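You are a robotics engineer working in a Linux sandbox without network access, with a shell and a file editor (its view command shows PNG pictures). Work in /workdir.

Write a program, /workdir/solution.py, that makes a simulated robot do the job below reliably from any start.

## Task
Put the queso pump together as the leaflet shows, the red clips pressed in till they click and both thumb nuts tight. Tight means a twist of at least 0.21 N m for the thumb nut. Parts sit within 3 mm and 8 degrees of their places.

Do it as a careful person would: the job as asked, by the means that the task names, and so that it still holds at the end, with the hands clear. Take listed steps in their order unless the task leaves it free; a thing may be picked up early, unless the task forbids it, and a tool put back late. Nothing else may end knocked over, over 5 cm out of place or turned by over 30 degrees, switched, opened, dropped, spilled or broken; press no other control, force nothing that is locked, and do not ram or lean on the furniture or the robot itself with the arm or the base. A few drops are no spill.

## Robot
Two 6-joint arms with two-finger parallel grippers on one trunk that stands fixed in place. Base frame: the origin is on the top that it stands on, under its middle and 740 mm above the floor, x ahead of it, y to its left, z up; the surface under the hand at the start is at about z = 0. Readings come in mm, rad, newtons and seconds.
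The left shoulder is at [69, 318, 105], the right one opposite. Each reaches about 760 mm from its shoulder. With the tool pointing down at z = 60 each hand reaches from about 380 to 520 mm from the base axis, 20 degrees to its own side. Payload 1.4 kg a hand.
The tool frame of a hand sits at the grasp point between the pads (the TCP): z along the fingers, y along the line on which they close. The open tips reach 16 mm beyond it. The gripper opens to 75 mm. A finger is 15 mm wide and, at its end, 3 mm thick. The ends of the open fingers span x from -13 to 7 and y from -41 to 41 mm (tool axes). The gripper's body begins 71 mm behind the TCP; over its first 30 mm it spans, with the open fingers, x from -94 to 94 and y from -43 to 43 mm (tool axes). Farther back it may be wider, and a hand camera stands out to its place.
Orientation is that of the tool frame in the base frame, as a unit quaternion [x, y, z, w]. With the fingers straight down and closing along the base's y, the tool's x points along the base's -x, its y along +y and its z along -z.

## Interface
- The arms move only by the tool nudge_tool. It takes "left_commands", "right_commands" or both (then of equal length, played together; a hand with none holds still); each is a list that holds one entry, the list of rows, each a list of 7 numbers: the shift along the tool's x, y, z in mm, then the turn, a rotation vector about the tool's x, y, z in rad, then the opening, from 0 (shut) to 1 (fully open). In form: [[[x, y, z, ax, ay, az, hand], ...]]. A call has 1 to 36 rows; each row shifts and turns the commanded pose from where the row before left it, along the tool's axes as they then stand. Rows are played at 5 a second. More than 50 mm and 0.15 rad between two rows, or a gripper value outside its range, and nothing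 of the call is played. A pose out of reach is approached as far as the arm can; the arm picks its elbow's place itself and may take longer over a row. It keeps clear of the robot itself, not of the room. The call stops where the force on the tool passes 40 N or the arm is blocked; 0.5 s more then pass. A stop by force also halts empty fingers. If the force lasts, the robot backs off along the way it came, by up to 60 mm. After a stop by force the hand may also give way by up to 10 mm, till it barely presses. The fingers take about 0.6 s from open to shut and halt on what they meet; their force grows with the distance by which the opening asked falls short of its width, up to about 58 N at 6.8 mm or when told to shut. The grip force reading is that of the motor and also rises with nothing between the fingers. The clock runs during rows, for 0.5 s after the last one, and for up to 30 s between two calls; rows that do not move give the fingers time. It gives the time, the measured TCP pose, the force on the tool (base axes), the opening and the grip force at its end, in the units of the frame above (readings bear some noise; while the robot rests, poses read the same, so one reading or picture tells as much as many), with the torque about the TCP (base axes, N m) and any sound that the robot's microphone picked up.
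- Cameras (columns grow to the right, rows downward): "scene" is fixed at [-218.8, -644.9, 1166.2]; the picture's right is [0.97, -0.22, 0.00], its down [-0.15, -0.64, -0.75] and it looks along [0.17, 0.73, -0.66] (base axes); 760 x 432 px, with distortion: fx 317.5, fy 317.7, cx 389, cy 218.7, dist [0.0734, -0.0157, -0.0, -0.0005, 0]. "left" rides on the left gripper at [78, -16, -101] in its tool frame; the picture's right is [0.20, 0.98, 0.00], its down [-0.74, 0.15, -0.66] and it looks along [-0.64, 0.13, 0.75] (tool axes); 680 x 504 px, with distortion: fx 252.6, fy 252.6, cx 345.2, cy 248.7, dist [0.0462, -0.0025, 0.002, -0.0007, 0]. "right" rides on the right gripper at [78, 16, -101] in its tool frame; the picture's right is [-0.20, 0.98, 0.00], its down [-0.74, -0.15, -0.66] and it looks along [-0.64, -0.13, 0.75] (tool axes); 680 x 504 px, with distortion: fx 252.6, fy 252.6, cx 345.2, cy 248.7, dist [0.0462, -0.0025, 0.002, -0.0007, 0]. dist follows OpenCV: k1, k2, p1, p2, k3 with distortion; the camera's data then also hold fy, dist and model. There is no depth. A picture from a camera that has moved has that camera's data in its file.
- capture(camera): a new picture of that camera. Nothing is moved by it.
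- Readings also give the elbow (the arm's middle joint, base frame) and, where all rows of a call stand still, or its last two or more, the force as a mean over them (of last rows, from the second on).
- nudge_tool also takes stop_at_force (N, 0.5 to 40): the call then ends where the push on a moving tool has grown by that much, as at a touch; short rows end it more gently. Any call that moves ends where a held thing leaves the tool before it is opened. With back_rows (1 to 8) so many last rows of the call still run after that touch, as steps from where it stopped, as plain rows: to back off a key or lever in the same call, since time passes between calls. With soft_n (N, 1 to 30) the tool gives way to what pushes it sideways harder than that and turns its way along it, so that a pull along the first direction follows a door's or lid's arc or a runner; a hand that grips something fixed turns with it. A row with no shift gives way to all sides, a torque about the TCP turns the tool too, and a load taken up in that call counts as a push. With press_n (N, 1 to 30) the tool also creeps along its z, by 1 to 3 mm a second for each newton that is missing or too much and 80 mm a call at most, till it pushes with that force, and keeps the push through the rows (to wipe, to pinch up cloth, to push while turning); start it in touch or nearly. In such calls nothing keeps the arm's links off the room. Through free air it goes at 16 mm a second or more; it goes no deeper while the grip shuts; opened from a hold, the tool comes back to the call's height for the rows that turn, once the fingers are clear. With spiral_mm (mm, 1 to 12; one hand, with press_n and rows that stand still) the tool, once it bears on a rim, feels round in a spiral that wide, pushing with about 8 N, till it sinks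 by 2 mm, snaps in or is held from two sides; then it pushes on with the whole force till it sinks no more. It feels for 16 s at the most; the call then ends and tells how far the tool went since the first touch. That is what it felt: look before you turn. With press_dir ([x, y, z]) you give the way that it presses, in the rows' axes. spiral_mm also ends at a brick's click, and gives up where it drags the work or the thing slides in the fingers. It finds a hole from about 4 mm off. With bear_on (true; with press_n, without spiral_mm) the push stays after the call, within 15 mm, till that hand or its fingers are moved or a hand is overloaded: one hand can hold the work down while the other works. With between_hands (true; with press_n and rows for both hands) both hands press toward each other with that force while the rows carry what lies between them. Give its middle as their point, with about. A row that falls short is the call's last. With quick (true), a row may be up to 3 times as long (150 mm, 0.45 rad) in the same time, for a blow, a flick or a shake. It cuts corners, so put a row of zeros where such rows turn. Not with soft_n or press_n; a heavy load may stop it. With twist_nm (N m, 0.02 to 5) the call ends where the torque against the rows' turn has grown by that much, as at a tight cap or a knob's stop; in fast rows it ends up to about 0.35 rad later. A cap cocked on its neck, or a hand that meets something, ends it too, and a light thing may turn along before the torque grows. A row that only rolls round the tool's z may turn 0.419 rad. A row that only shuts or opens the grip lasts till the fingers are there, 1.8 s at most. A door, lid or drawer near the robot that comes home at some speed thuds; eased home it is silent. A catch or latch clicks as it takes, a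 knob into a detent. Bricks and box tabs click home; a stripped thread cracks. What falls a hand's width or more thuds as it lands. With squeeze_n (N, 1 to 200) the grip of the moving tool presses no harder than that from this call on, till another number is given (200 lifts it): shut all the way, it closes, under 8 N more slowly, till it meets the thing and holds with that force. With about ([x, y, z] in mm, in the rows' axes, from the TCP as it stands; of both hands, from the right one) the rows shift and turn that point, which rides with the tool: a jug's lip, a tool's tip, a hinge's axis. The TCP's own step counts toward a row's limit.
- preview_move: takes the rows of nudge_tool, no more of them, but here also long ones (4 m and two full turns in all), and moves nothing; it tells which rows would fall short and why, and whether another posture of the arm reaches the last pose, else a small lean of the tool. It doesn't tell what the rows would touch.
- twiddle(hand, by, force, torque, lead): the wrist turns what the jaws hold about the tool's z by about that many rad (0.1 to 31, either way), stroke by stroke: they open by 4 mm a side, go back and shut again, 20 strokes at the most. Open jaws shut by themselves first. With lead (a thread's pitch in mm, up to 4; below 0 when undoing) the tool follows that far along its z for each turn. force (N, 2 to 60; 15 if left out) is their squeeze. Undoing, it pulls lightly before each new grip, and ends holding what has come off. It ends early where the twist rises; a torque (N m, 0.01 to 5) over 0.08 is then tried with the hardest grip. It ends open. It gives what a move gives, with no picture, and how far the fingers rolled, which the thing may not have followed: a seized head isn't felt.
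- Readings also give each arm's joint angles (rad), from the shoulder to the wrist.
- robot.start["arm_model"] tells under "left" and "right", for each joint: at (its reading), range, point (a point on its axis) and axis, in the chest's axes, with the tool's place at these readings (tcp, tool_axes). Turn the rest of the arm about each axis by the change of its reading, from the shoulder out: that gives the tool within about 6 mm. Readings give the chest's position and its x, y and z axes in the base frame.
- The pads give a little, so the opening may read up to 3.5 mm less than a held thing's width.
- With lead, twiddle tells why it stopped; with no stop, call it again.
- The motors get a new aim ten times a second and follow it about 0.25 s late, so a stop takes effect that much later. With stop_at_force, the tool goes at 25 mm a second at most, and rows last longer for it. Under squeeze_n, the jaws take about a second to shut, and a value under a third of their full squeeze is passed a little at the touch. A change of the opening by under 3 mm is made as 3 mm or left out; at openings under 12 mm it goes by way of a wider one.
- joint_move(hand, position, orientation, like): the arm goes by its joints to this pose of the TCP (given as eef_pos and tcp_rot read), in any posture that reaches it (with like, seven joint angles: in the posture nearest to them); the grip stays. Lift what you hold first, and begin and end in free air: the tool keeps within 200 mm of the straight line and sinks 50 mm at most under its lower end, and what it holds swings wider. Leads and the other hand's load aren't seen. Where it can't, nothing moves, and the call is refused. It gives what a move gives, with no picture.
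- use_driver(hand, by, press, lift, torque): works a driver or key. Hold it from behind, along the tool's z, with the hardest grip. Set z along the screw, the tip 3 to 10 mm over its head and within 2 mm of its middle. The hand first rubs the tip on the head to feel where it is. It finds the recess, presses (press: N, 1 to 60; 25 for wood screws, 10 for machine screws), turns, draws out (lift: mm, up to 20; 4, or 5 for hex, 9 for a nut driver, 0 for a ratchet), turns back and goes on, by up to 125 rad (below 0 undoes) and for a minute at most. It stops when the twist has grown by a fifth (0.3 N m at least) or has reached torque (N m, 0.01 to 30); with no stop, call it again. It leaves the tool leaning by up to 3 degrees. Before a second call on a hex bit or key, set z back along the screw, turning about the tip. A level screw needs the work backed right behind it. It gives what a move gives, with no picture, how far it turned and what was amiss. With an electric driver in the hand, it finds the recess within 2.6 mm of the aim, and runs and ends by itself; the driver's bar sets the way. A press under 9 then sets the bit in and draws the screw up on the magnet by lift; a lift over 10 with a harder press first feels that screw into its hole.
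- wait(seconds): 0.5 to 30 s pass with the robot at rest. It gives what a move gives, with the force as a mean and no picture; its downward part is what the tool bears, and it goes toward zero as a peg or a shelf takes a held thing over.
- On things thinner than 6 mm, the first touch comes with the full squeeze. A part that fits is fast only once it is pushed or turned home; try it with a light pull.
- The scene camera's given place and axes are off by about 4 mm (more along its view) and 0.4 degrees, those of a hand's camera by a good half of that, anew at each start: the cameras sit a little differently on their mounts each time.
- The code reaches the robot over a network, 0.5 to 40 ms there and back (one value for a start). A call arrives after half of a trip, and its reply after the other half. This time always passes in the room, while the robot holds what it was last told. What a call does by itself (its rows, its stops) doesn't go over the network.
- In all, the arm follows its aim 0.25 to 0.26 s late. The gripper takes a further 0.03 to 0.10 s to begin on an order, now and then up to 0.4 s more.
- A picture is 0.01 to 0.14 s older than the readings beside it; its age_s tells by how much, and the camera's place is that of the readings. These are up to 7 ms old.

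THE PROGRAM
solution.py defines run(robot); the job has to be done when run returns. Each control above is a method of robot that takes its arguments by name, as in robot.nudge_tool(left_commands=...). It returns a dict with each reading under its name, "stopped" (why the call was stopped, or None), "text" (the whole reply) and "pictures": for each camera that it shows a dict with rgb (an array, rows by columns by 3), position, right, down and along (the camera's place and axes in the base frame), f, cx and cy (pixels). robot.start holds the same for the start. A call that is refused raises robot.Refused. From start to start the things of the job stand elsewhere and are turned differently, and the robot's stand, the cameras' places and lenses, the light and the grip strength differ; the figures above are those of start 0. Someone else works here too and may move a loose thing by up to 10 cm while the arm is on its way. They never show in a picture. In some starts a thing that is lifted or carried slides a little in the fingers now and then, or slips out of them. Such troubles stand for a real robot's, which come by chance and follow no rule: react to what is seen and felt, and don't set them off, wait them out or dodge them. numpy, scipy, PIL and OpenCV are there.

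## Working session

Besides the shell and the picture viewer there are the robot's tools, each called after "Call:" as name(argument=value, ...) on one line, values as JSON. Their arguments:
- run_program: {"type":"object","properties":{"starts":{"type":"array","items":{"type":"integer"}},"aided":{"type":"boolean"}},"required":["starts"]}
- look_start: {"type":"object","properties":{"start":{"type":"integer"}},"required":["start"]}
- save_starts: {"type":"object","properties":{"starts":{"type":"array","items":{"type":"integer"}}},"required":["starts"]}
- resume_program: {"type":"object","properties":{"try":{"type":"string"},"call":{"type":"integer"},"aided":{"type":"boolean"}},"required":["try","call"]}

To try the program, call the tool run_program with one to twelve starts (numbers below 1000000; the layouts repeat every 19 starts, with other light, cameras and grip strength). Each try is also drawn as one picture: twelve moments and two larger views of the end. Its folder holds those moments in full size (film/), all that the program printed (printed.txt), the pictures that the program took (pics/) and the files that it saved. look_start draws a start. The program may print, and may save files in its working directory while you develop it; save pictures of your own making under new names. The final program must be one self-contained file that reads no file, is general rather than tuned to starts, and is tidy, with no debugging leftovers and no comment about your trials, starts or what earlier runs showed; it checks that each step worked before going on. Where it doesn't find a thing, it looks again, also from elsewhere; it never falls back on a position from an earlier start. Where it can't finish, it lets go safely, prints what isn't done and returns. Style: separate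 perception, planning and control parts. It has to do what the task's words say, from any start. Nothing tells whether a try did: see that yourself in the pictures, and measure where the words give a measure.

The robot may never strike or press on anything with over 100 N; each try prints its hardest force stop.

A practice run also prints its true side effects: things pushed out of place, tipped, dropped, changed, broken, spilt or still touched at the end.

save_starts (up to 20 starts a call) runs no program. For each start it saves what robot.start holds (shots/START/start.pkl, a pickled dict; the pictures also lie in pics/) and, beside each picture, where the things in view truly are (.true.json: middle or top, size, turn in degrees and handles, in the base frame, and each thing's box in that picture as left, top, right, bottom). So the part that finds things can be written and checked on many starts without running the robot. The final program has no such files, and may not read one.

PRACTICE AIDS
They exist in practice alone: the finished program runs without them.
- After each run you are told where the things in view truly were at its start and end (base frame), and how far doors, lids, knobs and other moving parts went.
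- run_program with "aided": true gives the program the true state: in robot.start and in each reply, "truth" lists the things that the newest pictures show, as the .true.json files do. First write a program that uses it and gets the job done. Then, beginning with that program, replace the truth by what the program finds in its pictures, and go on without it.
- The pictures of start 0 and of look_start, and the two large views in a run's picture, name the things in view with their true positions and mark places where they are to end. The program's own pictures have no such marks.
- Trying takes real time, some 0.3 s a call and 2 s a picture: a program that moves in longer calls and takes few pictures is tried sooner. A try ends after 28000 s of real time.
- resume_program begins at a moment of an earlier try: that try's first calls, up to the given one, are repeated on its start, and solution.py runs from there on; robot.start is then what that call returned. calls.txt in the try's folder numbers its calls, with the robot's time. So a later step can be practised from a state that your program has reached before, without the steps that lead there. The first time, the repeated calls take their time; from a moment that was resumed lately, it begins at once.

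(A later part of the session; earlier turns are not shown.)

```bash
cd /workdir; cat src/40_picture.py src/42_housing.py src/44_site.py
```

```text
# ----------------------------------------------------------------------------------------------
# Perception: pictures and edges
# ----------------------------------------------------------------------------------------------

def stated_pose(shot):
    """The pose of a camera as the robot states it."""
    pose = shift(shot['position'])
    left, _, right = np.linalg.svd(np.array([shot['right'], shot['down'], shot['along']], float).T)
    pose[:3, :3] = left @ right
    return pose


class Picture:
    """A picture with its lens; one from a hand also keeps the readings of that moment."""

    def __init__(self, shot, arm=None, motors=None, heading=None, opening=None):
        self.rgb = np.asarray(shot['rgb'])
        self.size = np.array(self.rgb.shape[1::-1])
        self.focus = np.array([shot['f'], shot.get('fy', shot['f'])], float)
        self.centre = np.array([shot['cx'], shot['cy']], float)
        self.distortion = np.array(shot.get('dist', np.zeros(5)), float)
        self.stated = stated_pose(shot)
        self.arm, self.motors, self.heading, self.opening = arm, motors, heading, opening
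        self.place_camera()

    @staticmethod
    def imagined(arm, joints):
        """A stand-in for the picture that an arm would take in a posture."""
        picture = copy(arm.sample_picture)
        picture.arm, picture.motors, picture.heading, picture.opening = arm, joints - arm.errors[:6], 0.0, FULL_OPENING
        picture.place_camera()
        return picture

    def place_camera(self):
        """Works out the camera's pose from the arm's calibration as it now stands."""
        self.pose = self.stated
        if self.arm:
            self.tool = self.arm.tool(self.motors + self.arm.slip(self.motors, self.heading))
            self.pose = self.tool @ self.arm.camera
        self.from_world = inverse(self.pose)

    @property
    def eye(self):
        return place_of(self.pose)

    def pixels(self, points):
        """Where points show; those behind the camera fall far outside the picture."""
        local = apply(self.from_world, points)
        flat = local[..., :2] / np.maximum(local[..., 2:], 0.01)
        x, y = np.moveaxis(np.clip(flat, -3, 3), -1, 0)
        k1, k2, p1, p2, k3 = self.distortion
        r2 = np.minimum(x * x + y * y, 4)
        gain = 1 + r2 * (k1 + r2 * (k2 + r2 * k3))
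        bent = np.stack([x * gain + 2 * p1 * x * y + p2 * (r2 + 2 * x * x),
                         y * gain + 2 * p2 * x * y + p1 * (r2 + 2 * y * y)], axis=-1)
        return np.clip(flat, -9, 9) * self.focus + (bent - np.clip(flat, -3, 3)) * self.focus + self.centre

    def shows(self, points, screens=()):
        """Whether points lie in the picture, hidden neither by the hand nor by (body, pose) screens."""
        pixels = self.pixels(points)
        shown = ((pixels > 3) & (pixels < self.size - 4)).all(-1)
        screens = [(body, pose, 0.0) for body, pose in screens]
        if self.arm:
            screens.append((hand_body(round(self.opening)), self.tool, 0.8))
        for body, pose, grown in screens:
            back = inverse(pose)
            shown[shown] = ~body.hides(apply(back, points[shown]), apply(back, self.eye), grown)
        return shown

    def sample(self, pixels, image=None, smooth=cv2.INTER_LINEAR):
        """An image's values at a two-dimensional array of pixel places."""
        image = self.rgb if image is None else image
        return cv2.remap(image, pixels.astype('f4'), None, smooth, borderMode=cv2.BORDER_REPLICATE).astype('f4')

    def edges_of(self, body, pose, screens=()):
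        """A body's edge points in view: their places, pixels, normals and lengths in the picture."""
        points, pieces = body.edges(apply(inverse(pose), self.eye))
        points, pieces = apply(pose, points), pieces @ pose[:3, :3].T
        shown = self.shows(points, screens)
        points, pixels = points[shown], self.pixels(points[shown])
        along = (self.pixels(points + pieces[shown] / 10) - pixels) * 10
        return points, pixels, unit(along)[:, ::-1] * (-1, 1), norm(along, axis=1)

    def nearest_edges(self, pixels, normals, span):
        """How far along each normal the likeliest edge within a span lies, and how clear it is."""
        offsets = np.arange(-span - 1, span + 1.01, 0.5)
        line = pixels[:, None] + offsets[:, None] * normals[:, None]
        aside = (normals[:, ::-1] * (-1, 1))[:, None]
        left, middle, right = (self.sample(line + k * aside, smooth=cv2.INTER_CUBIC) for k in (-1, 0, 1))
        profile = (left + middle + right) / 3
        across = norm(profile[:, 2:] - profile[:, :-2], axis=2)
        lengthwise = norm(left - right, axis=2)[:, 2:-2] / 2
        before, here, after = across[:, :-2], across[:, 1:-1], across[:, 2:]
        contrast = (here - 0.8 * lengthwise - 1.5) / (4 + 0.06 * profile[:, 2:-2].mean(2))
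        clarity = np.where((here >= before) & (here >= after), np.maximum(contrast, 0), 0)
        best = (np.sqrt(clarity) * np.exp(-0.5 * (offsets[2:-2] / (0.55 * span)) ** 2)).argmax(1)
        before, here, after, clarity = (a[np.arange(len(best)), best] for a in (before, here, after, clarity))
        between_samples = 0.25 * (before - after) / np.minimum(before - 2 * here + after, -1e-6)
        return offsets[2:-2][best] + np.clip(between_samples, -0.3, 0.3), np.minimum(clarity, 1)


class EdgeSearch:
    """Tells how well edge points match a picture, for every shift of up to reach pixels."""

    DIRECTIONS = 8

    def __init__(self, picture, pixels, reach):
        self.reach = reach
        self.low = np.maximum(pixels.min(0).astype(int), 0) - reach - 1
        high = np.maximum(np.minimum(pixels.max(0).astype(int), picture.size) + reach + 3, self.low + 2 * reach + 2)
        grid = np.stack(np.meshgrid(*map(np.arange, self.low, high)), -1)
        window = cv2.GaussianBlur(picture.sample(grid), (0, 0), 0.7)
        gx, gy = (cv2.Sobel(window, -1, *order, scale=1 / 8) for order in ((1, 0), (0, 1)))
        xx, xy, yy = ((a * b).sum(2) for a, b in ((gx, gx), (gx, gy), (gy, gy)))
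        slopes = np.array([np.sqrt(np.maximum(xx * c * c + 2 * xy * c * s + yy * s * s, 0))
                           for c, s in ring(1, around(self.DIRECTIONS) / 2)], 'f4')
        clear = np.maximum(slopes - np.roll(slopes, self.DIRECTIONS // 2, 0) - 1, 0)
        maps = np.tanh(clear / (5 + 0.09 * window.mean(2)))
        self.windows = np.lib.stride_tricks.sliding_window_view(maps, (2 * reach + 1,) * 2, axis=(1, 2))

    def scores(self, pixels, normals, lengths):
        """The length of edge that is matched, by the shift's row and column."""
        x, y = np.clip(np.round(pixels - self.low).astype(int) - self.reach, 0, np.subtract(self.windows.shape[2:0:-1], 1)).T
        angles = np.arctan2(normals[:, 1], normals[:, 0])
        direction = np.round(angles / np.pi * self.DIRECTIONS).astype(int) % self.DIRECTIONS
        return np.tensordot(lengths.astype('f4'), self.windows[direction, y, x], 1)


@dataclass
class Fit:
    """A body's pose as pictures give it, and the share of its edges that they bear out."""
    pose: np.ndarray
    support: float = 0.0
    length: float = 0.0
    information: np.ndarray = None

    @property
    def merit(self):
        """Ranks rival fits: edges that are borne out count for it, those that are not against."""
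        return (self.support - 0.3) * self.length


def fit_edges(body, pose, pictures, spread, spans=(4, 3, 2, 2), screens=(), axes=np.eye(4), prior=None):
    """Moves a body till its edges lie on those of the pictures.

    spread says how far it may turn about and shift along the given axes from the prior pose.
    Several pictures may each be off by a little, as their cameras are not placed exactly.
    """
    prior = pose if prior is None else prior
    count = len(pictures)
    to_axes = np.kron(np.eye(2), axes[:3, :3].T) / np.asarray(spread, float)[:, None]
    stiffness = np.eye(6 + 2 * count) * (1.0 if count > 1 else 1e6)
    stiffness[:6, :6] = to_axes.T @ to_axes
    nudges = np.zeros((count, 2))
    for span in spans:
        middle, rates, misses, clarity, lengths = apply(pose, body.middle), [], [], [], []
        for index, picture in enumerate(pictures):
            points, pixels, normals, length = picture.edges_of(body, pose, screens)
            if len(points):
                miss, clear = picture.nearest_edges(pixels + nudges[index], normals, span)
                local = apply(picture.from_world, points)
                slope = np.c_[normals, -np.sum(normals * local[:, :2], 1) / local[:, 2]]
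                slope = (slope * picture.focus[0] / local[:, 2:]) @ picture.pose[:3, :3].T
                rate = np.c_[np.cross(points - middle, slope), slope, np.zeros((len(points), 2 * count))]
                rate[:, 6 + 2 * index:8 + 2 * index] = normals
                rates.append(rate), misses.append(miss), clarity.append(clear), lengths.append(length)
        if not rates:
            return Fit(pose)
        rates, misses, clarity, lengths = map(np.concatenate, (rates, misses, clarity, lengths))
        strain = np.r_[step_between(prior, pose, body.middle), nudges.ravel()]
        step = np.zeros(len(strain))
        for _ in range(4):
            agreement = 1 / (1 + ((misses - rates @ step) / (0.25 * span)) ** 2)
            weights = clarity * agreement ** 2 * np.minimum(lengths / 3, 1) / (0.15 * span) ** 2
            information = rates.T @ (rates * weights[:, None])
            step = np.linalg.solve(information + stiffness, rates.T @ (weights * misses) - stiffness @ strain)
        pose, nudges = moved(pose, step[:6], middle), nudges + step[6:].reshape(-1, 2)
    borne_out = clarity * np.exp(-0.5 * ((misses - rates @ step) / 0.7) ** 2)
    return Fit(pose, lengths @ borne_out / lengths.sum(), lengths.sum(), information[:6, :6])


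def slide_onto_edges(body, pose, picture, reach, screens=(), scales=(1,), yaws=(0,)):
    """A body's pose, swung about the camera by up to reach pixels to where its edges match best.

    Its distance from the camera is tried at the given scales, and its turn with the given yaws.
    """
    points, pixels, normals, lengths = picture.edges_of(body, pose, screens)
    if len(points) < 10:
        return pose
    middle = points.mean(0)
    changes = [moved(np.eye(4), np.r_[yaw * Z, (scale - 1) * (middle - picture.eye)], middle) for scale in scales for yaw in yaws]
    pixels = picture.pixels(apply(np.array(changes), points))
    search = EdgeSearch(picture, np.vstack(pixels), reach)
    scores = np.array([search.scores(variant, normals, lengths) for variant in pixels])
    best, row, column = np.unravel_index(scores.argmax(), scores.shape)
    local = apply(picture.from_world, middle)
    offset = np.r_[(np.array([column, row]) - reach) / picture.focus, 0]
    return picture.pose @ turn_between(unit(local), unit(local + offset * local[2])) @ picture.from_world @ changes[best] @ pose


class Grid:
    """Cells on a level plane, onto which pictures are laid out as seen from above."""

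    def __init__(self, low, high, cell):
        self.low, self.cell = np.asarray(low, float), cell
        self.places = np.stack(np.meshgrid(*(np.arange(a, b, cell) for a, b in zip(low, high)), indexing='ij'), -1)

    def lay_out(self, picture, height, screens=()):
        """The colours that a picture shows for the cells at a height, and where it shows any."""
        points = np.dstack([self.places, np.broadcast_to(height, self.places.shape[:2])])
        shown = picture.shows(points.reshape(-1, 3), screens).reshape(points.shape[:2])
        toward = picture.eye - points
        return picture.sample(picture.pixels(points)), shown & (toward[..., 2] > 0.4 * norm(toward, axis=2))

    def stamp(self, outlines, radius):
        """A square pattern of cells around the origin, 1 within the convex outlines."""
        half = int(radius / self.cell)
        pattern = np.zeros((2 * half + 1, 2 * half + 1), 'f4')
        for outline in outlines:
            cells = np.round((outline[:, ::-1] / self.cell + half) * 16).astype('i4')
            cv2.fillConvexPoly(pattern, cv2.convexHull(cells), 1, shift=4)
        return pattern

    def clear(self, values, corners):
        """Sets the values of the cells within a convex outline to zero."""
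        cells = np.round((corners - self.low)[:, ::-1] / self.cell).astype('i4')
        cv2.fillConvexPoly(values, cv2.convexHull(cells), 0)

    def best_match(self, values, pattern, yaws):
        """The score and the level pose with which a pattern matches the cells' values best."""
        best = (-np.inf, None)
        for yaw in yaws:
            spin = cv2.getRotationMatrix2D((len(pattern) // 2,) * 2, yaw / DEG, 1)
            scores = cv2.filter2D(values, -1, cv2.warpAffine(pattern, spin, pattern.shape), borderType=cv2.BORDER_CONSTANT)
            if scores.max() > best[0]:
                cell = np.unravel_index(scores.argmax(), scores.shape)
                best = (scores.max(), shift((*self.places[cell], 0)) @ turn(Z, yaw))
        return best
# ----------------------------------------------------------------------------------------------
# Perception: the board and the housing, and the arms' calibration on them
# ----------------------------------------------------------------------------------------------

FREE = (0.15, 0.15, 0.15, 30, 30, 30)
LEVEL = (1e-3, 1e-3, 0.2, 30, 30, 0.1)
FIXED = (1e-3, 1e-3, 1e-3, 0.1, 0.1, 0.1)
WORK_AREA = ((30, -560), (560, 780))


def is_brown(colours):
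    red, green, blue = np.moveaxis(colours + 4, -1, 0)
    return (red > 1.3 * blue) & (red > 1.14 * green) & (red < 1.7 * green) & (green > 1.08 * blue)


def search_board(pictures):
    """The board's pose, from where brown gives way to other colours; None if nowhere."""
    grid = Grid(np.subtract(WORK_AREA[0], (0, 60)), WORK_AREA[1], 4.0)
    votes, views = 0.0, 0.5
    for picture in pictures:
        colours, shown = grid.lay_out(picture, BOARD_TOP)
        votes, views = votes + np.where(is_brown(colours), 1, -1) * shown, views + shown
    rims = [grid.stamp([rectangle(-out, 330, -330 - out, 330 + out)], 490) for out in (-30, 0, 30)]
    pattern = 2 * rims[1] - rims[0] - rims[2]
    score, near_edge = grid.best_match((votes / views).astype('f4'), pattern, np.arange(-14, 15) * DEG)
    return near_edge @ shift(270 * X) if score > 0.15 * np.abs(pattern).sum() else None


def sight(body, guess, picture, reach, screens=()):
    """A large body's fit in one picture near a guessed pose, or None if it doesn't show clearly."""
    wide = (np.arange(0.88, 1.13, 0.04), np.arange(-8, 9, 4) * DEG) if reach > 12 else ()
    start = slide_onto_edges(body, guess, picture, reach, screens, *wide) if reach else guess
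    spans = (6, 4, 3, 2, 2) if wide else (4, 3, 2, 2)
    fit = fit_edges(body, start, [picture], FREE if reach else np.divide(FREE, 10), spans, screens)
    return fit if fit.support > 0.6 and fit.length > 350 else None


def search_housing(pictures, board):
    """Looks all over the board for the bright rim of the race; gives the best picture and fit."""
    grid = Grid(place_of(board)[:2] - (330, 380), place_of(board)[:2] + (110, 380), 3.0)
    rim = grid.stamp([solid[:, :2] for solid in HOUSING.solids if solid[:, 2].max() == RACE_TOP], 125)
    rim = cv2.GaussianBlur(rim, (0, 0), 0.7) - cv2.GaussianBlur(rim, (0, 0), 2.5)
    for height in BOARD_TOP + np.array([0, 16, -16]):
        matches = []
        for picture in pictures:
            colours, shown = grid.lay_out(picture, height + RACE_TOP, [(LEAFLET, board @ LEAFLET_ON_BOARD)])
            light = np.log(colours[..., 2] + 10)
            ridges = np.clip((light - cv2.GaussianBlur(light, (0, 0), 3)) / 0.2, -1, 1) * shown
            matches.append((*grid.best_match(ridges.astype('f4'), rim, around(48)), picture))
        matches.sort(key=lambda match: -match[0])
        found = [(picture, sight(HOUSING, shift(height * Z) @ pose, picture, 16)) for _, pose, picture in matches[:5]]
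        found = [(picture, fit) for picture, fit in found if fit and fit.support > 0.75]
        if found:
            return max(found, key=lambda pair: pair[1].support * pair[1].length ** 0.2)
    return None, None


class Calibration:
    """Fits an arm's errors, and the poses of some landmarks, to that arm's sightings of them."""

    UNEXPLAINED = np.diag(np.r_[np.full(3, 0.09 * DEG), np.full(3, 0.3)] ** 2)

    def __init__(self, arm):
        self.arm = arm
        self.poses, self.guesses, self.spreads = {}, {}, {}
        self.sightings = []

    def landmark(self, body, pose, spread):
        self.poses[body], self.guesses[body], self.spreads[body] = pose, pose, spread

    def add(self, body, picture, fit):
        to_camera = np.kron(np.eye(2), picture.from_world[:3, :3])
        doubt = to_camera @ np.linalg.inv(fit.information + 1e-4 * np.eye(6)) @ to_camera.T
        point = apply(inverse(fit.pose) @ picture.pose, 200 * Z)
        lever = np.eye(6)
        lever[3:, :3] = np.cross(np.eye(3), (picture.from_world @ fit.pose)[:3, :3] @ (point - body.middle)).T
        whiten = np.linalg.cholesky(np.linalg.inv(4 * lever @ doubt @ lever.T + self.UNEXPLAINED)).T
        self.sightings.append((body, picture, picture.from_world @ fit.pose, point, whiten))

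    def misses(self, unknowns):
        """What the sightings leave unexplained with these errors and steps of the landmarks."""
        self.arm.errors, steps = np.split(unknowns, [len(self.arm.USUAL)])
        for (body, guess), step in zip(self.guesses.items(), steps.reshape(-1, 6)):
            self.poses[body] = moved(guess, step, place_of(guess))
        bodies, pictures, seen, points, whiten = zip(*self.sightings)
        motors, headings = np.array([p.motors for p in pictures]), np.array([p.heading for p in pictures])
        cameras = self.arm.tool(motors + self.arm.slip(motors, headings)) @ self.arm.camera
        expected = inverse(cameras) @ np.array([self.poses[body] for body in bodies])
        misses = step_between(seen @ shift(points), expected @ shift(points), np.zeros(3))
        return (np.array(whiten) @ misses[..., None])[..., 0]

    def solve(self):
        steps = [step_between(guess, self.poses[body], np.zeros(3)) for body, guess in self.guesses.items()]
        unknowns = np.concatenate([self.arm.errors, *steps])
        usual = np.r_[self.arm.USUAL, np.zeros(6 * len(steps))]
        spread = np.concatenate([self.arm.SPREAD, *self.spreads.values()])
        for attempt in range(3):
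            misses = self.misses(unknowns)
            trust = 1 / np.sqrt(1 + np.sum(misses ** 2, 1, keepdims=True) / 16) if attempt else 1.0
            rates = np.array([(trust * (self.misses(unknowns + 1e-3 * probe) - misses) / 1e-3).ravel()
                              for probe in np.diag(spread)]).T
            pull = rates.T @ (trust * misses).ravel() + (unknowns - usual) / spread
            unknowns = unknowns - spread * np.linalg.solve(rates.T @ rates + np.eye(len(spread)), pull)
        self.misses(unknowns)

    def pictures_of(self, wanted):
        return [picture for body, picture, *_ in self.sightings if body is wanted]

    def use_housing(self, pictures):
        """Adds each picture that shows the housing, those nearest to a known posture first."""
        waiting = [picture for picture in pictures if picture not in self.pictures_of(HOUSING)]
        while waiting:
            known = np.array([picture.motors for picture in self.pictures_of(HOUSING)])
            picture = min(waiting, key=lambda other: norm(known - other.motors, axis=1).min())
            waiting.remove(picture)
            picture.place_camera()
            fit = sight(HOUSING, self.poses[HOUSING], picture, 26 if len(known) < 4 else 12)
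            if fit:
                self.add(HOUSING, picture, fit)
                self.solve()
        for picture in pictures:
            picture.place_camera()

    def use_board(self, pictures, screens):
        """Adds the board's edges as each picture shows them."""
        self.sightings = [sighting for sighting in self.sightings if sighting[0] is not BOARD]
        for picture in pictures:
            fit = sight(BOARD, self.poses[BOARD], picture, 0, screens)
            if fit:
                self.add(BOARD, picture, fit)
        self.solve()
        for picture in pictures:
            picture.place_camera()
# ----------------------------------------------------------------------------------------------
# Perception: what is known of the work place
# ----------------------------------------------------------------------------------------------

@dataclass(eq=False)
class Part:
    kind: Kind
    pose: np.ndarray
    seat: int = None                 # the index of its seat, once it is put in
    tight: bool = False
    misses: tuple = ()               # poses of the tool that failed to take it

    @property
    def middle(self):
        return apply(self.pose, self.kind.body.middle)


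@dataclass
class Site:
    board: np.ndarray
    housing: np.ndarray = None
    surveyed: bool = False
    parts: list = field(default_factory=list)       # all that are not in a hand
    heaps: list = field(default_factory=list)       # outline and height of each layer of cloth

    @property
    def leaflet(self):
        return self.board @ LEAFLET_ON_BOARD

    @property
    def furniture(self):
        return [(HOUSING, self.housing), (LEAFLET, self.leaflet)]

    @property
    def area(self):
        """The corners of the ground on which parts may lie."""
        return place_of(self.board)[:2] - (400, 450), place_of(self.board)[:2] + (160, 450)

    def seat(self, kind, index):
        """Where a part is to go; the rotor's pins lie as the play on its shaft has left them."""
        for part in self.parts:
            if kind is ROLLER and part.kind is ROTOR and part.seat is not None:
                return part.pose @ inverse(ROTOR.seats[0]) @ kind.seats[index]
        return self.housing @ kind.seats[index]

    def open_seats(self, kind):
        taken = [part.seat for part in self.parts if part.kind is kind]
        return [index for index in range(len(kind.seats)) if index not in taken]

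    def loose(self, kind=None):
        return [part for part in self.parts if part.seat is None and kind in (None, part.kind)]

    def move_housing(self, pose):
        """Takes a new pose of the housing, which carries along what is mounted in it."""
        for part in self.parts:
            if part.seat is not None:
                part.pose = pose @ inverse(self.housing) @ part.pose
        self.housing = pose

    def bodies(self, without=None):
        """The housing and the parts, as (body, pose) pairs."""
        return [(HOUSING, self.housing)] + [(part.kind.body, part.pose) for part in self.parts if part is not without]

    def screens(self, point, without=None):
        """What may hide something at a point."""
        return [(body, pose) for body, pose in self.bodies(without)
                if norm(apply(pose, body.middle) - point) < body.radius + 120]

    def inside_board(self, points):
        """How far points lie inside the board's edge; below zero if off the board."""
        flat = (points[..., :2] - place_of(self.board)[:2]) @ self.board[:2, :2]
        return (np.array([270, 330]) - np.abs(flat)).min(-1)

    def surface(self, points):
        """The height of the board, or of the table beside it."""
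        return np.where(self.inside_board(points) > 0, BOARD_TOP, 0.0)

    def settled(self, kind, poses):
        """Poses raised or lowered till the part touches the board or the table."""
        skin = apply(poses, kind.skin)
        return shift(np.multiply.outer((self.surface(skin) - skin[..., 2]).max(-1), Z)) @ poses
```

```bash
cd /workdir; cat src/46_parts.py src/48_tracking.py src/50_terrain.py
```

```text
# ----------------------------------------------------------------------------------------------
# Perception: loose parts
# ----------------------------------------------------------------------------------------------

def has_colour(name, colours):
    """Which cells of a laid-out picture have a colour; white and black go by the surroundings."""
    red, green, blue = np.moveaxis(colours + 4, -1, 0)
    if name == 'red':
        return (red > 1.9 * green) & (red > 1.9 * blue)
    if name == 'blue':
        return (blue > 1.25 * red) & (blue > 1.1 * green)
    if name == 'golden':
        return (green > 1.68 * blue) & (red > green) & (red < 1.8 * green)
    if name == 'white':
        surroundings = cv2.morphologyEx(green, cv2.MORPH_OPEN, np.ones((17, 17)))
        return (green > 1.25 * surroundings) & (red < 1.3 * blue) & (blue < 1.1 * red)
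    surroundings = cv2.morphologyEx(green, cv2.MORPH_CLOSE, np.ones((37, 37)))
    black = (green < 0.66 * surroundings) & (red < 1.4 * blue) & (blue < 1.2 * red)
    return black if name == 'black' else black | has_colour('golden', colours)


class Mosaic:
    """Pictures of an area, laid out as seen from above."""

    def __init__(self, pictures, site, area, cell=2.0):
        self.grid, self.views = Grid(*area, cell), []
        self.floor = BOARD_TOP * np.clip(1 + site.inside_board(self.grid.places) / 18, 0, 1)
        coarse = Grid(*area, 6.0)
        points = np.dstack([coarse.places, site.surface(coarse.places) + 12])
        for picture in pictures:
            shown = coarse.lay_out(picture, points[..., 2], site.furniture)[1]
            weight = shown * np.minimum(1, 250 / norm(points - picture.eye, axis=2)) ** 2
            self.views.append((picture, cv2.resize(weight.astype('f4'), self.floor.shape[::-1])))

    def share(self, colour, heights):
        """For each cell, the share of the views in which it has a colour; near views count more."""
        points = np.dstack([self.grid.places, np.broadcast_to(heights, self.floor.shape)])
        votes, views = 0.0, 0.15
        for picture, weight in self.views:
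            pixels = picture.pixels(points[::3, ::3])
            pixels = cv2.warpAffine(pixels, np.eye(2, 3) * 3, weight.shape[::-1], borderMode=cv2.BORDER_REPLICATE)
            votes, views = votes + weight * has_colour(colour, picture.sample(pixels)), views + weight
        return (votes / views).astype('f4')


def find_cloth(pictures, site):
    """Layers of the large red heap, from where all views agree on it."""
    centre = place_of(site.board)[:2]
    mosaic = Mosaic(pictures, site, (centre - (400, 700), centre + (200, 520)), 6.0)
    heaps, below = [], 1
    for height in range(10, 170, 25):
        red = mosaic.share('red', height) > 0.6
        below = cv2.morphologyEx(red.astype('u1') & below, cv2.MORPH_OPEN, np.ones((9, 9)))
        for outline in cv2.findContours(below, cv2.RETR_EXTERNAL, cv2.CHAIN_APPROX_SIMPLE)[0]:
            heaps.append((mosaic.grid.places[outline[:, 0, 1], outline[:, 0, 0]], height + 12))
    return heaps


def search_parts(kind, count, mosaic, site):
    """Looks for up to so many more parts of a kind, and enters them in the site."""
    grid, pictures = mosaic.grid, [picture for picture, _ in mosaic.views]
    colour, marks, height = kind.mark
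    share = mosaic.share(colour, (BOARD_TOP if kind.large else mosaic.floor) + height)
    taken = [apply(part.pose, solid) for part in site.parts for solid in part.kind.body.solids]
    taken += [apply(site.leaflet @ shift(-18 * X), LEAFLET.corners)]
    taken += [ring(68, around(12), foot[:2]) for foot in (*FOOT.values(), np.zeros(2))]
    for corners in taken + [outline for outline, _ in site.heaps[:1] if colour == 'red']:
        grid.clear(share, corners[:, :2])
    inner = grid.stamp(marks, norm(np.vstack(marks), axis=1).max() + 16)
    outer = cv2.dilate(inner, np.ones((13, 13))) - cv2.dilate(inner, np.ones((5, 5)))
    pattern = inner / inner.sum() - outer / outer.sum()
    fits = []
    for _ in range(count + 5):
        score, spot = grid.best_match(share, pattern, around(90) if kind.large else [0])
        if score < 0.12 or sum(fit.support > 0.6 for fit in fits) == count:
            break
        fit = locate(kind, spot, pictures, site)
        known = [part.middle for part in site.parts] + [apply(other.pose, kind.body.middle) for other in fits]
        if fit and all(norm(middle - apply(fit.pose, kind.body.middle)) > 12 for middle in known):
            fits.append(fit)
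            grid.clear(share, apply(fit.pose, kind.body.corners)[:, :2])
        for mark in marks:
            grid.clear(share, apply(spot, lifted(mark, 0))[:, :2])
    site.parts += [Part(kind, fit.pose) for fit in sorted(fits, key=lambda fit: -fit.support)[:count]]


def best_views(middle, radius, pictures, screens, count=4):
    """The nearest pictures that show most of a ball, from directions that differ."""
    probes = middle + 0.6 * radius * np.vstack([np.eye(3), -np.eye(3)[:2], np.zeros(3)])
    toward = np.array([picture.eye for picture in pictures]) - middle
    worth = np.array([picture.shows(probes, screens).mean() ** 3 for picture in pictures]) / norm(toward, axis=1)
    worth[worth < max(0.3 * worth.max(), 4e-4)] = 0
    chosen = []
    while len(chosen) < count and worth.any():
        best = worth.argmax()
        chosen.append(pictures[best])
        worth *= np.clip(norm(unit(toward) - unit(toward[best]), axis=1) / 0.5, 0, 1)
    return chosen


def likeliest(body, poses, pictures, reach, screens=(), count=4):
    """Those of some poses whose edges match best, each shifted by up to reach (x, y, z) to do so."""
    offsets = np.stack(np.meshgrid(*(np.linspace(-r, r, 2 * round(r / 1.5) + 1) for r in reach)), -1).reshape(-1, 3)
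    middles = apply(poses, body.middle)
    totals = np.zeros((len(poses), len(offsets)))
    for picture in pictures:
        moves = np.round(picture.pixels(middles.mean(0) + offsets) - picture.pixels(middles.mean(0))).astype(int)
        search = EdgeSearch(picture, np.vstack(picture.pixels(apply(poses, body.corners))), np.abs(moves).max() + 1)
        for total, pose in zip(totals, poses):
            _, pixels, normals, lengths = picture.edges_of(body, pose, screens)
            scores = cv2.dilate(search.scores(pixels, normals, lengths), np.ones((2, 2))) - 0.3 * lengths.sum()
            total += scores[moves[:, 1] + search.reach, moves[:, 0] + search.reach]
    return [shift(offsets[totals[best].argmax()]) @ poses[best] for best in np.argsort(-totals.max(1))[:count]]


def at_rest(kind, fit, pictures, screens, site):
    """A fit made again on the condition that the part rests flat; None if it doesn't."""
    ups = [fit.pose[:3, :3] @ kind.symmetries[:, :3, :3] @ rest[2, :3] for rest in kind.rests]
    up = max(np.vstack(ups), key=lambda direction: direction[2])
    middle = apply(fit.pose, kind.body.middle)
    if not kind.alike and abs(fit.pose[2, 2]) < 0.5:
        up = unit(Z - fit.pose[:3, 2] * fit.pose[2, 2])
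    flat = site.settled(kind, moved(fit.pose, np.r_[turn_of(turn_between(up, Z)), 0, 0, 0], middle))
    if up[2] < np.cos(14 * DEG) or norm(apply(flat, kind.body.middle) - middle) > 8:
        return None
    resting = fit_edges(kind.body, flat, pictures, (0.003, 0.003, 0.2, 8, 8, 0.5), (4, 3, 2, 2), screens)
    return resting if resting.support > fit.support - 0.06 else None


def locate(kind, spot, pictures, site):
    """The fit of a part that lies about a spot, however it is turned; None if there is none."""
    body = kind.body
    middle = apply(spot, body.middle * kind.large) * (1, 1, 0)
    middle[2] = site.surface(middle) + body.middle[2]
    screens = site.screens(middle)
    views = best_views(middle, body.radius, pictures, screens)
    if not views:
        return None
    if kind.large:
        flat = turn(Z, yaw_of(spot) + np.array([-3, 0, 3, 177, 180, 183]) * DEG)
        leaning = np.vstack([turn(axis, 6 * DEG) @ flat[1::3] for axis in lifted(ring(1, around(6)), 0)])
    else:
        flat, leaning = kind.lying(12 * DEG), kind.tumbled(20 * DEG)
    best = Fit(spot)
    for turns, reach in ((flat, (9, 9, 3)), (leaning, (9, 9, 6))):
        best = best_fit(body, site.settled(kind, kind.laid(turns, middle, 0)), views, reach, screens, best)
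        if best.support > 0.6 and abs(site.inside_board(middle)) > body.radius + 8:
            break
    else:
        nudged = [moved(best.pose, np.r_[axis, 0, 0, 0], apply(best.pose, body.middle))
                  for axis in np.vstack([np.eye(3), -np.eye(3)]) * 2.5 / body.radius]
        best = best_fit(body, np.array(nudged), views, (3, 3, 3), screens, best)
    resting = at_rest(kind, best, views, screens, site)
    propped = abs(site.inside_board(middle)) < body.radius + 8
    if best.support < (0.55 if resting or propped else 0.72):
        return None
    best = resting or best
    if kind is COVER:
        best.pose = max(best.pose, best.pose @ turn(Z, np.pi), key=lambda pose: skirt_shine(pose, pictures, screens))
    return best


def best_fit(body, poses, views, reach, screens, rival):
    fits = [fit_edges(body, pose, views, (0.25, 0.25, 0.25, 5, 5, 5), (4, 3, 3, 2, 2), screens)
            for pose in likeliest(body, poses, views[:3], reach, screens)]
    return max(fits + [rival], key=lambda fit: fit.merit)


def skirt_shine(pose, pictures, screens):
    """How clearly a line shows on the cover's plate where its skirt would lie behind it."""
    def skirt(radius):
        half = np.vstack([ring(radius, np.linspace(25, 60, 20) * DEG), np.c_[np.linspace(-50, -25, 20), np.full(20, radius)]])
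        return apply(pose, lifted(np.vstack([half, half * (1, -1)]), 24))
    lines = np.array([skirt(radius) for radius in (47, 51, 53, 57)])
    shine = 0.0
    for picture in best_views(apply(pose, 24 * Z), 60, pictures, screens, 6):
        inner, first, second, outer = np.log(picture.sample(picture.pixels(lines))[..., 2] + 5)
        shine += np.clip(first + second - inner - outer, -0.05, 0.05)[picture.shows(lines[1], screens)].sum() ** 2
    return shine
# ----------------------------------------------------------------------------------------------
# Perception: following things that have been found
# ----------------------------------------------------------------------------------------------

def follow_housing(picture, site, held=()):
    """The housing's pose as a picture shows it.  If it has been moved, the site is told."""
    screens = [(part.kind.body, part.pose) for part in site.parts] + list(held)
    start = slide_onto_edges(HOUSING, site.housing, picture, 6, screens)
    fit = fit_edges(HOUSING, start, [picture], (0.004, 0.004, 0.02, 3, 3, 0.8), (4, 3, 2, 2), screens, prior=site.housing)
    if fit.length < 300:
        return site.housing
    if fit.support < 0.5:
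        raise Astray('the housing is not where it was')
    step = step_between(site.housing, fit.pose, 70 * Z) * (0, 0, 1, 1, 1, 0)
    if norm(step * (0, 0, 80, 1, 1, 0)) > 1.0:
        site.move_housing(moved(site.housing, step, place_of(site.housing)))
    return fit.pose


def register(picture, site, held=()):
    """Puts a picture's camera where the housing in it says; gives the way back to the arm's frame."""
    back = follow_housing(picture, site, held)
    back = back @ inverse(site.housing)
    picture.pose, picture.tool = inverse(back) @ picture.pose, inverse(back) @ picture.tool
    picture.from_world = inverse(picture.pose)
    return back


def follow_rotor(pictures, site, held=()):
    """Corrects the pose of the mounted rotor within its play; its rollers go along."""
    rotor = next(part for part in site.parts if part.kind is ROTOR)
    screens = site.screens(rotor.middle, rotor) + list(held)
    fit = fit_edges(ROTOR.body, rotor.pose, pictures, (0.002, 0.002, 0.02, 0.25, 0.25, 0.1), (3, 2, 2), screens)
    if fit.support > 0.4:
        for part in site.parts:
            if part.kind is ROLLER and part.seat is not None:
                part.pose = fit.pose @ inverse(rotor.pose) @ part.pose
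        rotor.pose = fit.pose


def follow_part(part, pictures, site):
    """Corrects the pose of a loose part from new pictures; tells whether it is still there."""
    kind, screens = part.kind, site.screens(part.middle, part)
    start = likeliest(kind.body, part.pose[None], pictures, (7.5, 7.5, 0), screens)[0]
    fit = fit_edges(kind.body, start, pictures, (0.06, 0.06, 0.1, 3, 3, 1.5), (5, 4, 3, 2, 2), screens)
    fit = at_rest(kind, fit, pictures, screens, site) or fit
    if fit.support > 0.58:
        part.pose = fit.pose
    return fit.support > 0.58


def follow_held(kind, grasp, picture):
    """The grasp as a picture shows it, which differs if the part has slid; None if it's gone."""
    pose = picture.tool @ inverse(grasp.pose)
    stayed = fit_edges(kind.body, pose, [picture], (0.006, 0.006, 0.006, 0.3, 0.3, 0.3), (3, 2, 2))
    best = fit_edges(kind.body, pose, [picture], (0.05, 0.15, 0.05, 3, 1, 3), (6, 4, 3, 2, 2), axes=picture.tool)
    if best.support < 0.65:
        pinch = apply(picture.tool, 10 * Z)
        tried = np.array([moved(pose, np.r_[angle * picture.tool[:3, 1], 0, 0, 0], pinch)
                          for angle in np.arange(-60, 61, 4 if kind.large else 10) * DEG])
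        fits = [fit_edges(kind.body, start, [picture], (0.05, 0.15, 0.05, 3, 1, 3), (4, 3, 2, 2), axes=picture.tool)
                for start in likeliest(kind.body, tried, [picture], (9, 9, 0))]
        best = max(fits + [best], key=lambda fit: fit.merit)
    if stayed.support > best.support - 0.06:
        best = stayed
    return Grasp(inverse(best.pose) @ picture.tool, grasp.width, 0.0, grasp.mounting_cost) if best.support > 0.42 else None


def first_held(reach, kind, picture):
    """The grasp just after the fingers have shut, when the part still has its old height."""
    planned, found = inverse(reach.grasp.pose), inverse(picture.tool) @ reach.pose
    step = step_between(planned, found, kind.body.middle) * (0, 1, 0, 1, 0, 1)
    pose = picture.tool @ moved(planned, step, apply(planned, kind.body.middle))
    fit = fit_edges(kind.body, pose, [picture], (0.012, 0.012, 0.05, 2, 2, 0.5), (5, 4, 3, 2, 2))
    return Grasp(inverse(fit.pose if fit.support > 0.5 else pose) @ picture.tool, reach.grasp.width, 0.0, reach.grasp.mounting_cost)


def fit_at_seat(kind, seat, pictures, site):
    """The fit of a part that has been put in: in its seat, or wherever it has stuck on the way."""
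    screens = site.screens(place_of(seat))
    higher = seat @ shift(np.outer(np.arange(5, kind.entry + 5, 2.5), Z))
    fits = [fit_edges(kind.body, start, pictures, (0.03, 0.03, 0.06, 0.7, 0.7, 1.5), (4, 3, 2, 2), screens)
            for start in [seat, *likeliest(kind.body, higher, pictures, (1.5, 1.5, 0), screens, 2)]]
    return max(fits, key=lambda fit: fit.support + 0.08 * (fit is fits[0]))
# ----------------------------------------------------------------------------------------------
# Planning: free space and paths
# ----------------------------------------------------------------------------------------------

class Terrain:
    """The height of everything that a hand must stay above, on a grid of 1 mm."""

    CORNER = np.array([-250.0, -950.0])
    CELLS = (1100, 1900)

    UNSEEN = 135.0

    def __init__(self, site, arms=(), without=None):
        """arms holds a model and a posture for each arm that is in the way."""
        self.heights = np.full(self.CELLS, self.UNSEEN, 'f4')
        self.widened = {}
        if site.surveyed:
            known = apply(site.board, lifted(rectangle(-800, 600, -540, 540), 0))[:, :2] - self.CORNER
            cv2.fillConvexPoly(self.heights, known[:, ::-1].astype('i4'), 0)
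            for body, pose in [(BOARD, site.board)] + site.bodies(without):
                self.add(body, pose)
            for outline, top in site.heaps:
                self.add_prism(outline, top)
        doubt = 4 if site.surveyed else 40
        depth, half_width, height = LEAFLET.corners.max(0)
        for x in np.arange(0, depth, 6):
            strip = rectangle(x - doubt, depth + 60, -half_width - doubt, half_width + doubt)
            self.add_prism(apply(site.leaflet, lifted(strip, 0))[:, :2], BOARD_TOP + (x + 6) * height / depth)
        self.add_disc(np.zeros(2), 54, 900)
        for foot in FOOT.values():
            self.add_disc(foot, 42, 75)
            self.add_prism(foot[:2] + rectangle(-36, 36, -98, 98), 55)
        for model, joints in arms:
            places = place_of(model.foot @ np.array(link_frames(joints)))
            for start, end in zip(places, places[1:]):
                self.add_prism(np.vstack([ring(75, around(12), start[:2]), ring(75, around(12), end[:2])]), 900)

    def add(self, body, pose):
        for corners in body.solids:
            corners = apply(pose, corners)
            self.add_prism(corners[:, :2], corners[:, 2].max())

    def add_disc(self, centre, radius, top):
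        self.add_prism(ring(radius, around(16), centre[:2]), top)

    def add_prism(self, corners, top):
        cells = corners - self.CORNER - 0.5
        low = np.clip(cells.min(0).astype(int) - 1, 0, self.CELLS)
        high = np.clip(cells.max(0).astype(int) + 3, 0, self.CELLS)
        window = self.heights[low[0]:high[0], low[1]:high[1]]
        if window.size:
            outline = cv2.convexHull(np.round((cells - low)[:, ::-1] * 16).astype('i4'))
            np.maximum(window, cv2.fillConvexPoly(np.zeros_like(window), outline, float(top), shift=4), out=window)

    def height_near(self, points, radius):
        """The greatest height within a radius of each point."""
        cell = 1 if radius < 5 else 2 if radius < 14 else 5
        if radius not in self.widened:
            pooled = cv2.dilate(self.heights, np.ones((cell, cell)), anchor=(0, 0))[::cell, ::cell]
            size = 2 * round(radius / cell) + 1
            self.widened[radius] = cv2.dilate(pooled, cv2.getStructuringElement(cv2.MORPH_ELLIPSE, (size, size)))
        heights = self.widened[radius]
        rows, columns = (np.clip(((points[..., axis] - self.CORNER[axis]) / cell).astype('i4'), 0, size - 1)
                         for axis, size in enumerate(heights.shape))
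        return heights[rows, columns]

    def clears(self, points, beside, above):
        """Whether all points of each set keep these gaps."""
        return (points[..., 2] > self.height_near(points, beside) + above).all(-1)


@lru_cache(maxsize=None)
def hand_points(side, opening):
    """Points on a hand: close together on the ends of the fingers, farther apart on the rest."""
    ends = fingers_body(opening, FINGER[:4]).skin(3.0)
    rest = hand_body(opening, FINGER[3:])
    camera = Body()
    lens = np.array([78, -16 if side == 'left' else 16, -101])
    housing = np.vstack([lifted(rectangle(-21, 21, -21, 21), z) for z in (0, -23)])
    camera.solid(apply(shift(lens) @ turn(Y, -40 * DEG), housing), lifted(rectangle(0, 6, -20, 20), -110))
    return ends.astype('f4'), np.vstack([rest.skin(12.0), camera.skin(12.0)]).astype('f4')


class Navigator:
    """Tells for one arm which postures are free, and finds paths between them."""

    TRANSIT = 14
    RISE = 10.0

    def __init__(self, model, terrain):
        self.model, self.terrain = model, terrain

    def free(self, joints, opening, gap, above=None, load=None):
        """For each posture, whether the hand and the points of its load keep a gap to all else."""
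        above = gap if above is None else above
        frames = [(self.model.foot @ frame).astype('f4') for frame in link_frames(joints)]
        wrist = np.stack([apply(frames[2], (150, 0, 40)), place_of(frames[3]), place_of(frames[4]),
                          apply(frames[4], (0, 0, 55))], axis=1)
        ends, rest = hand_points(self.model.side, round(opening))
        free = self.terrain.clears(wrist, 42, 40)
        for points, beside, over in ((rest, gap + 6, above + 2), (ends, gap, above), (load, gap + 2, above)):
            if points is not None and free.any():
                turns = np.swapaxes(frames[6][free, :3, :3], 1, 2)
                points = points.astype('f4') @ turns + frames[6][free, None, :3, 3]
                free[free] = self.terrain.clears(points, beside, over)
        if free.any():
            on_upper_arm = apply(inverse(frames[1][free]) @ frames[6][free], rest[::3])
            on_upper_arm[..., 2] -= np.clip(on_upper_arm[..., 2], 0, LINKS[2, 2])
            free[free] = norm(on_upper_arm, axis=-1).min(-1) > 42 + gap / 2
        return free

    def in_reach(self, joints, room=0.05):
        """Whether postures keep off the joints' limits, and the wrist off the arm's own axis."""
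        with np.errstate(invalid='ignore'):
            pitches = np.cumsum(joints[..., 1:4], -1)
            out = (LINKS[1, 0] + LINKS[2, 2] * np.sin(pitches[..., 0]) + LINKS[3, 0] * np.cos(pitches[..., 1])
                   + LINKS[3, 2] * np.sin(pitches[..., 1]) + LINKS[4, 0] * np.cos(pitches[..., 2]))
            return (self.model.room(joints) > room) & (out > 45) & (joints[..., 2] > -1.05)

    def above(self, tool, height):
        """The posture at a height over a pose, or as near to that as the arm gets."""
        postures = self.model.solve(shift(np.outer(np.arange(0, height + 1, 5), way_up(tool))) @ tool)
        return postures[np.cumprod(self.in_reach(postures, 0.03)).sum() - 1]

    def aloft(self, postures, opening, gap, load):
        """Whether postures are fit to travel in: free, and above any part that was moved unseen."""
        tips = apply(self.model.tool(postures), FINGERTIP)
        return tips[:, 2].min() > BOARD_TOP + 26 + gap and self.free(postures, opening, gap, load=load).all()

    def ascent(self, joints, opening, load):
        """Postures that lead straight up from one until there is room to travel."""
        path = [joints]
        while len(path) < 30 and not self.aloft(path[-1][None], opening, self.TRANSIT, load):
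            tool = self.model.tool(path[-1])
            higher = self.model.solve(shift(self.RISE * way_up(tool)) @ tool)
            path.append(higher if self.in_reach(higher, 0.02) else self.model.raised(path[-1], self.RISE))
        return path

    def passable(self, path, opening, load):
        postures = between(np.array(path), 0.04)
        return (self.model.room(postures) > 0).all() and self.aloft(postures, opening, self.TRANSIT - 4, load)

    def route(self, start, goal, opening, load=None):
        """A path of postures that rises from the start and comes straight down on the goal."""
        up, down = self.ascent(start, opening, load), self.ascent(goal, opening, load)
        for vias in self.detours(up[-1], down[-1]):
            if self.passable([up[-1], *vias, down[-1]], opening, load):
                return np.array(up + vias + down[::-1])
        raise Setback('no free path for the ' + self.model.side + ' arm')

    def detours(self, start, goal):
        """Ever longer ways round whatever lies between two postures."""
        yield []
        for height in (25, 50, 80, 120, 170):
            first, middle, last = (self.model.raised(q, height) for q in (start, (start + goal) / 2, goal))
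            yield from ([middle], [first], [last], [first, last], [first, middle, last])
        chance = np.random.default_rng(0)
        for _ in range(300):
            aloft = np.array([0, -0.3, 0.2, 1.1, 0, 0]) + chance.normal(0, 0.3, 6)
            first, last = (np.r_[q[0], aloft[1:5], q[5]] for q in (start, goal))
            lift = chance.uniform(0, 80)
            yield [self.model.raised(start, lift), first, last, self.model.raised(goal, lift)]


def way_up(tools):
    """The steepest direction in which fingers can leave what lies between them."""
    closing = tools[..., :3, 1]
    return unit(Z - closing * closing[..., 2:])


def between(path, step):
    """A path of postures with more of them put in, so that no joint moves by more than a step."""
    lengths = np.r_[0, np.cumsum(np.abs(np.diff(path, axis=0)).max(1))]
    return along(path, lengths, np.union1d(lengths, np.arange(0, lengths[-1], step)))


def along(path, lengths, stations):
    return np.column_stack([np.interp(stations, lengths, angles) for angles in path.T])
```

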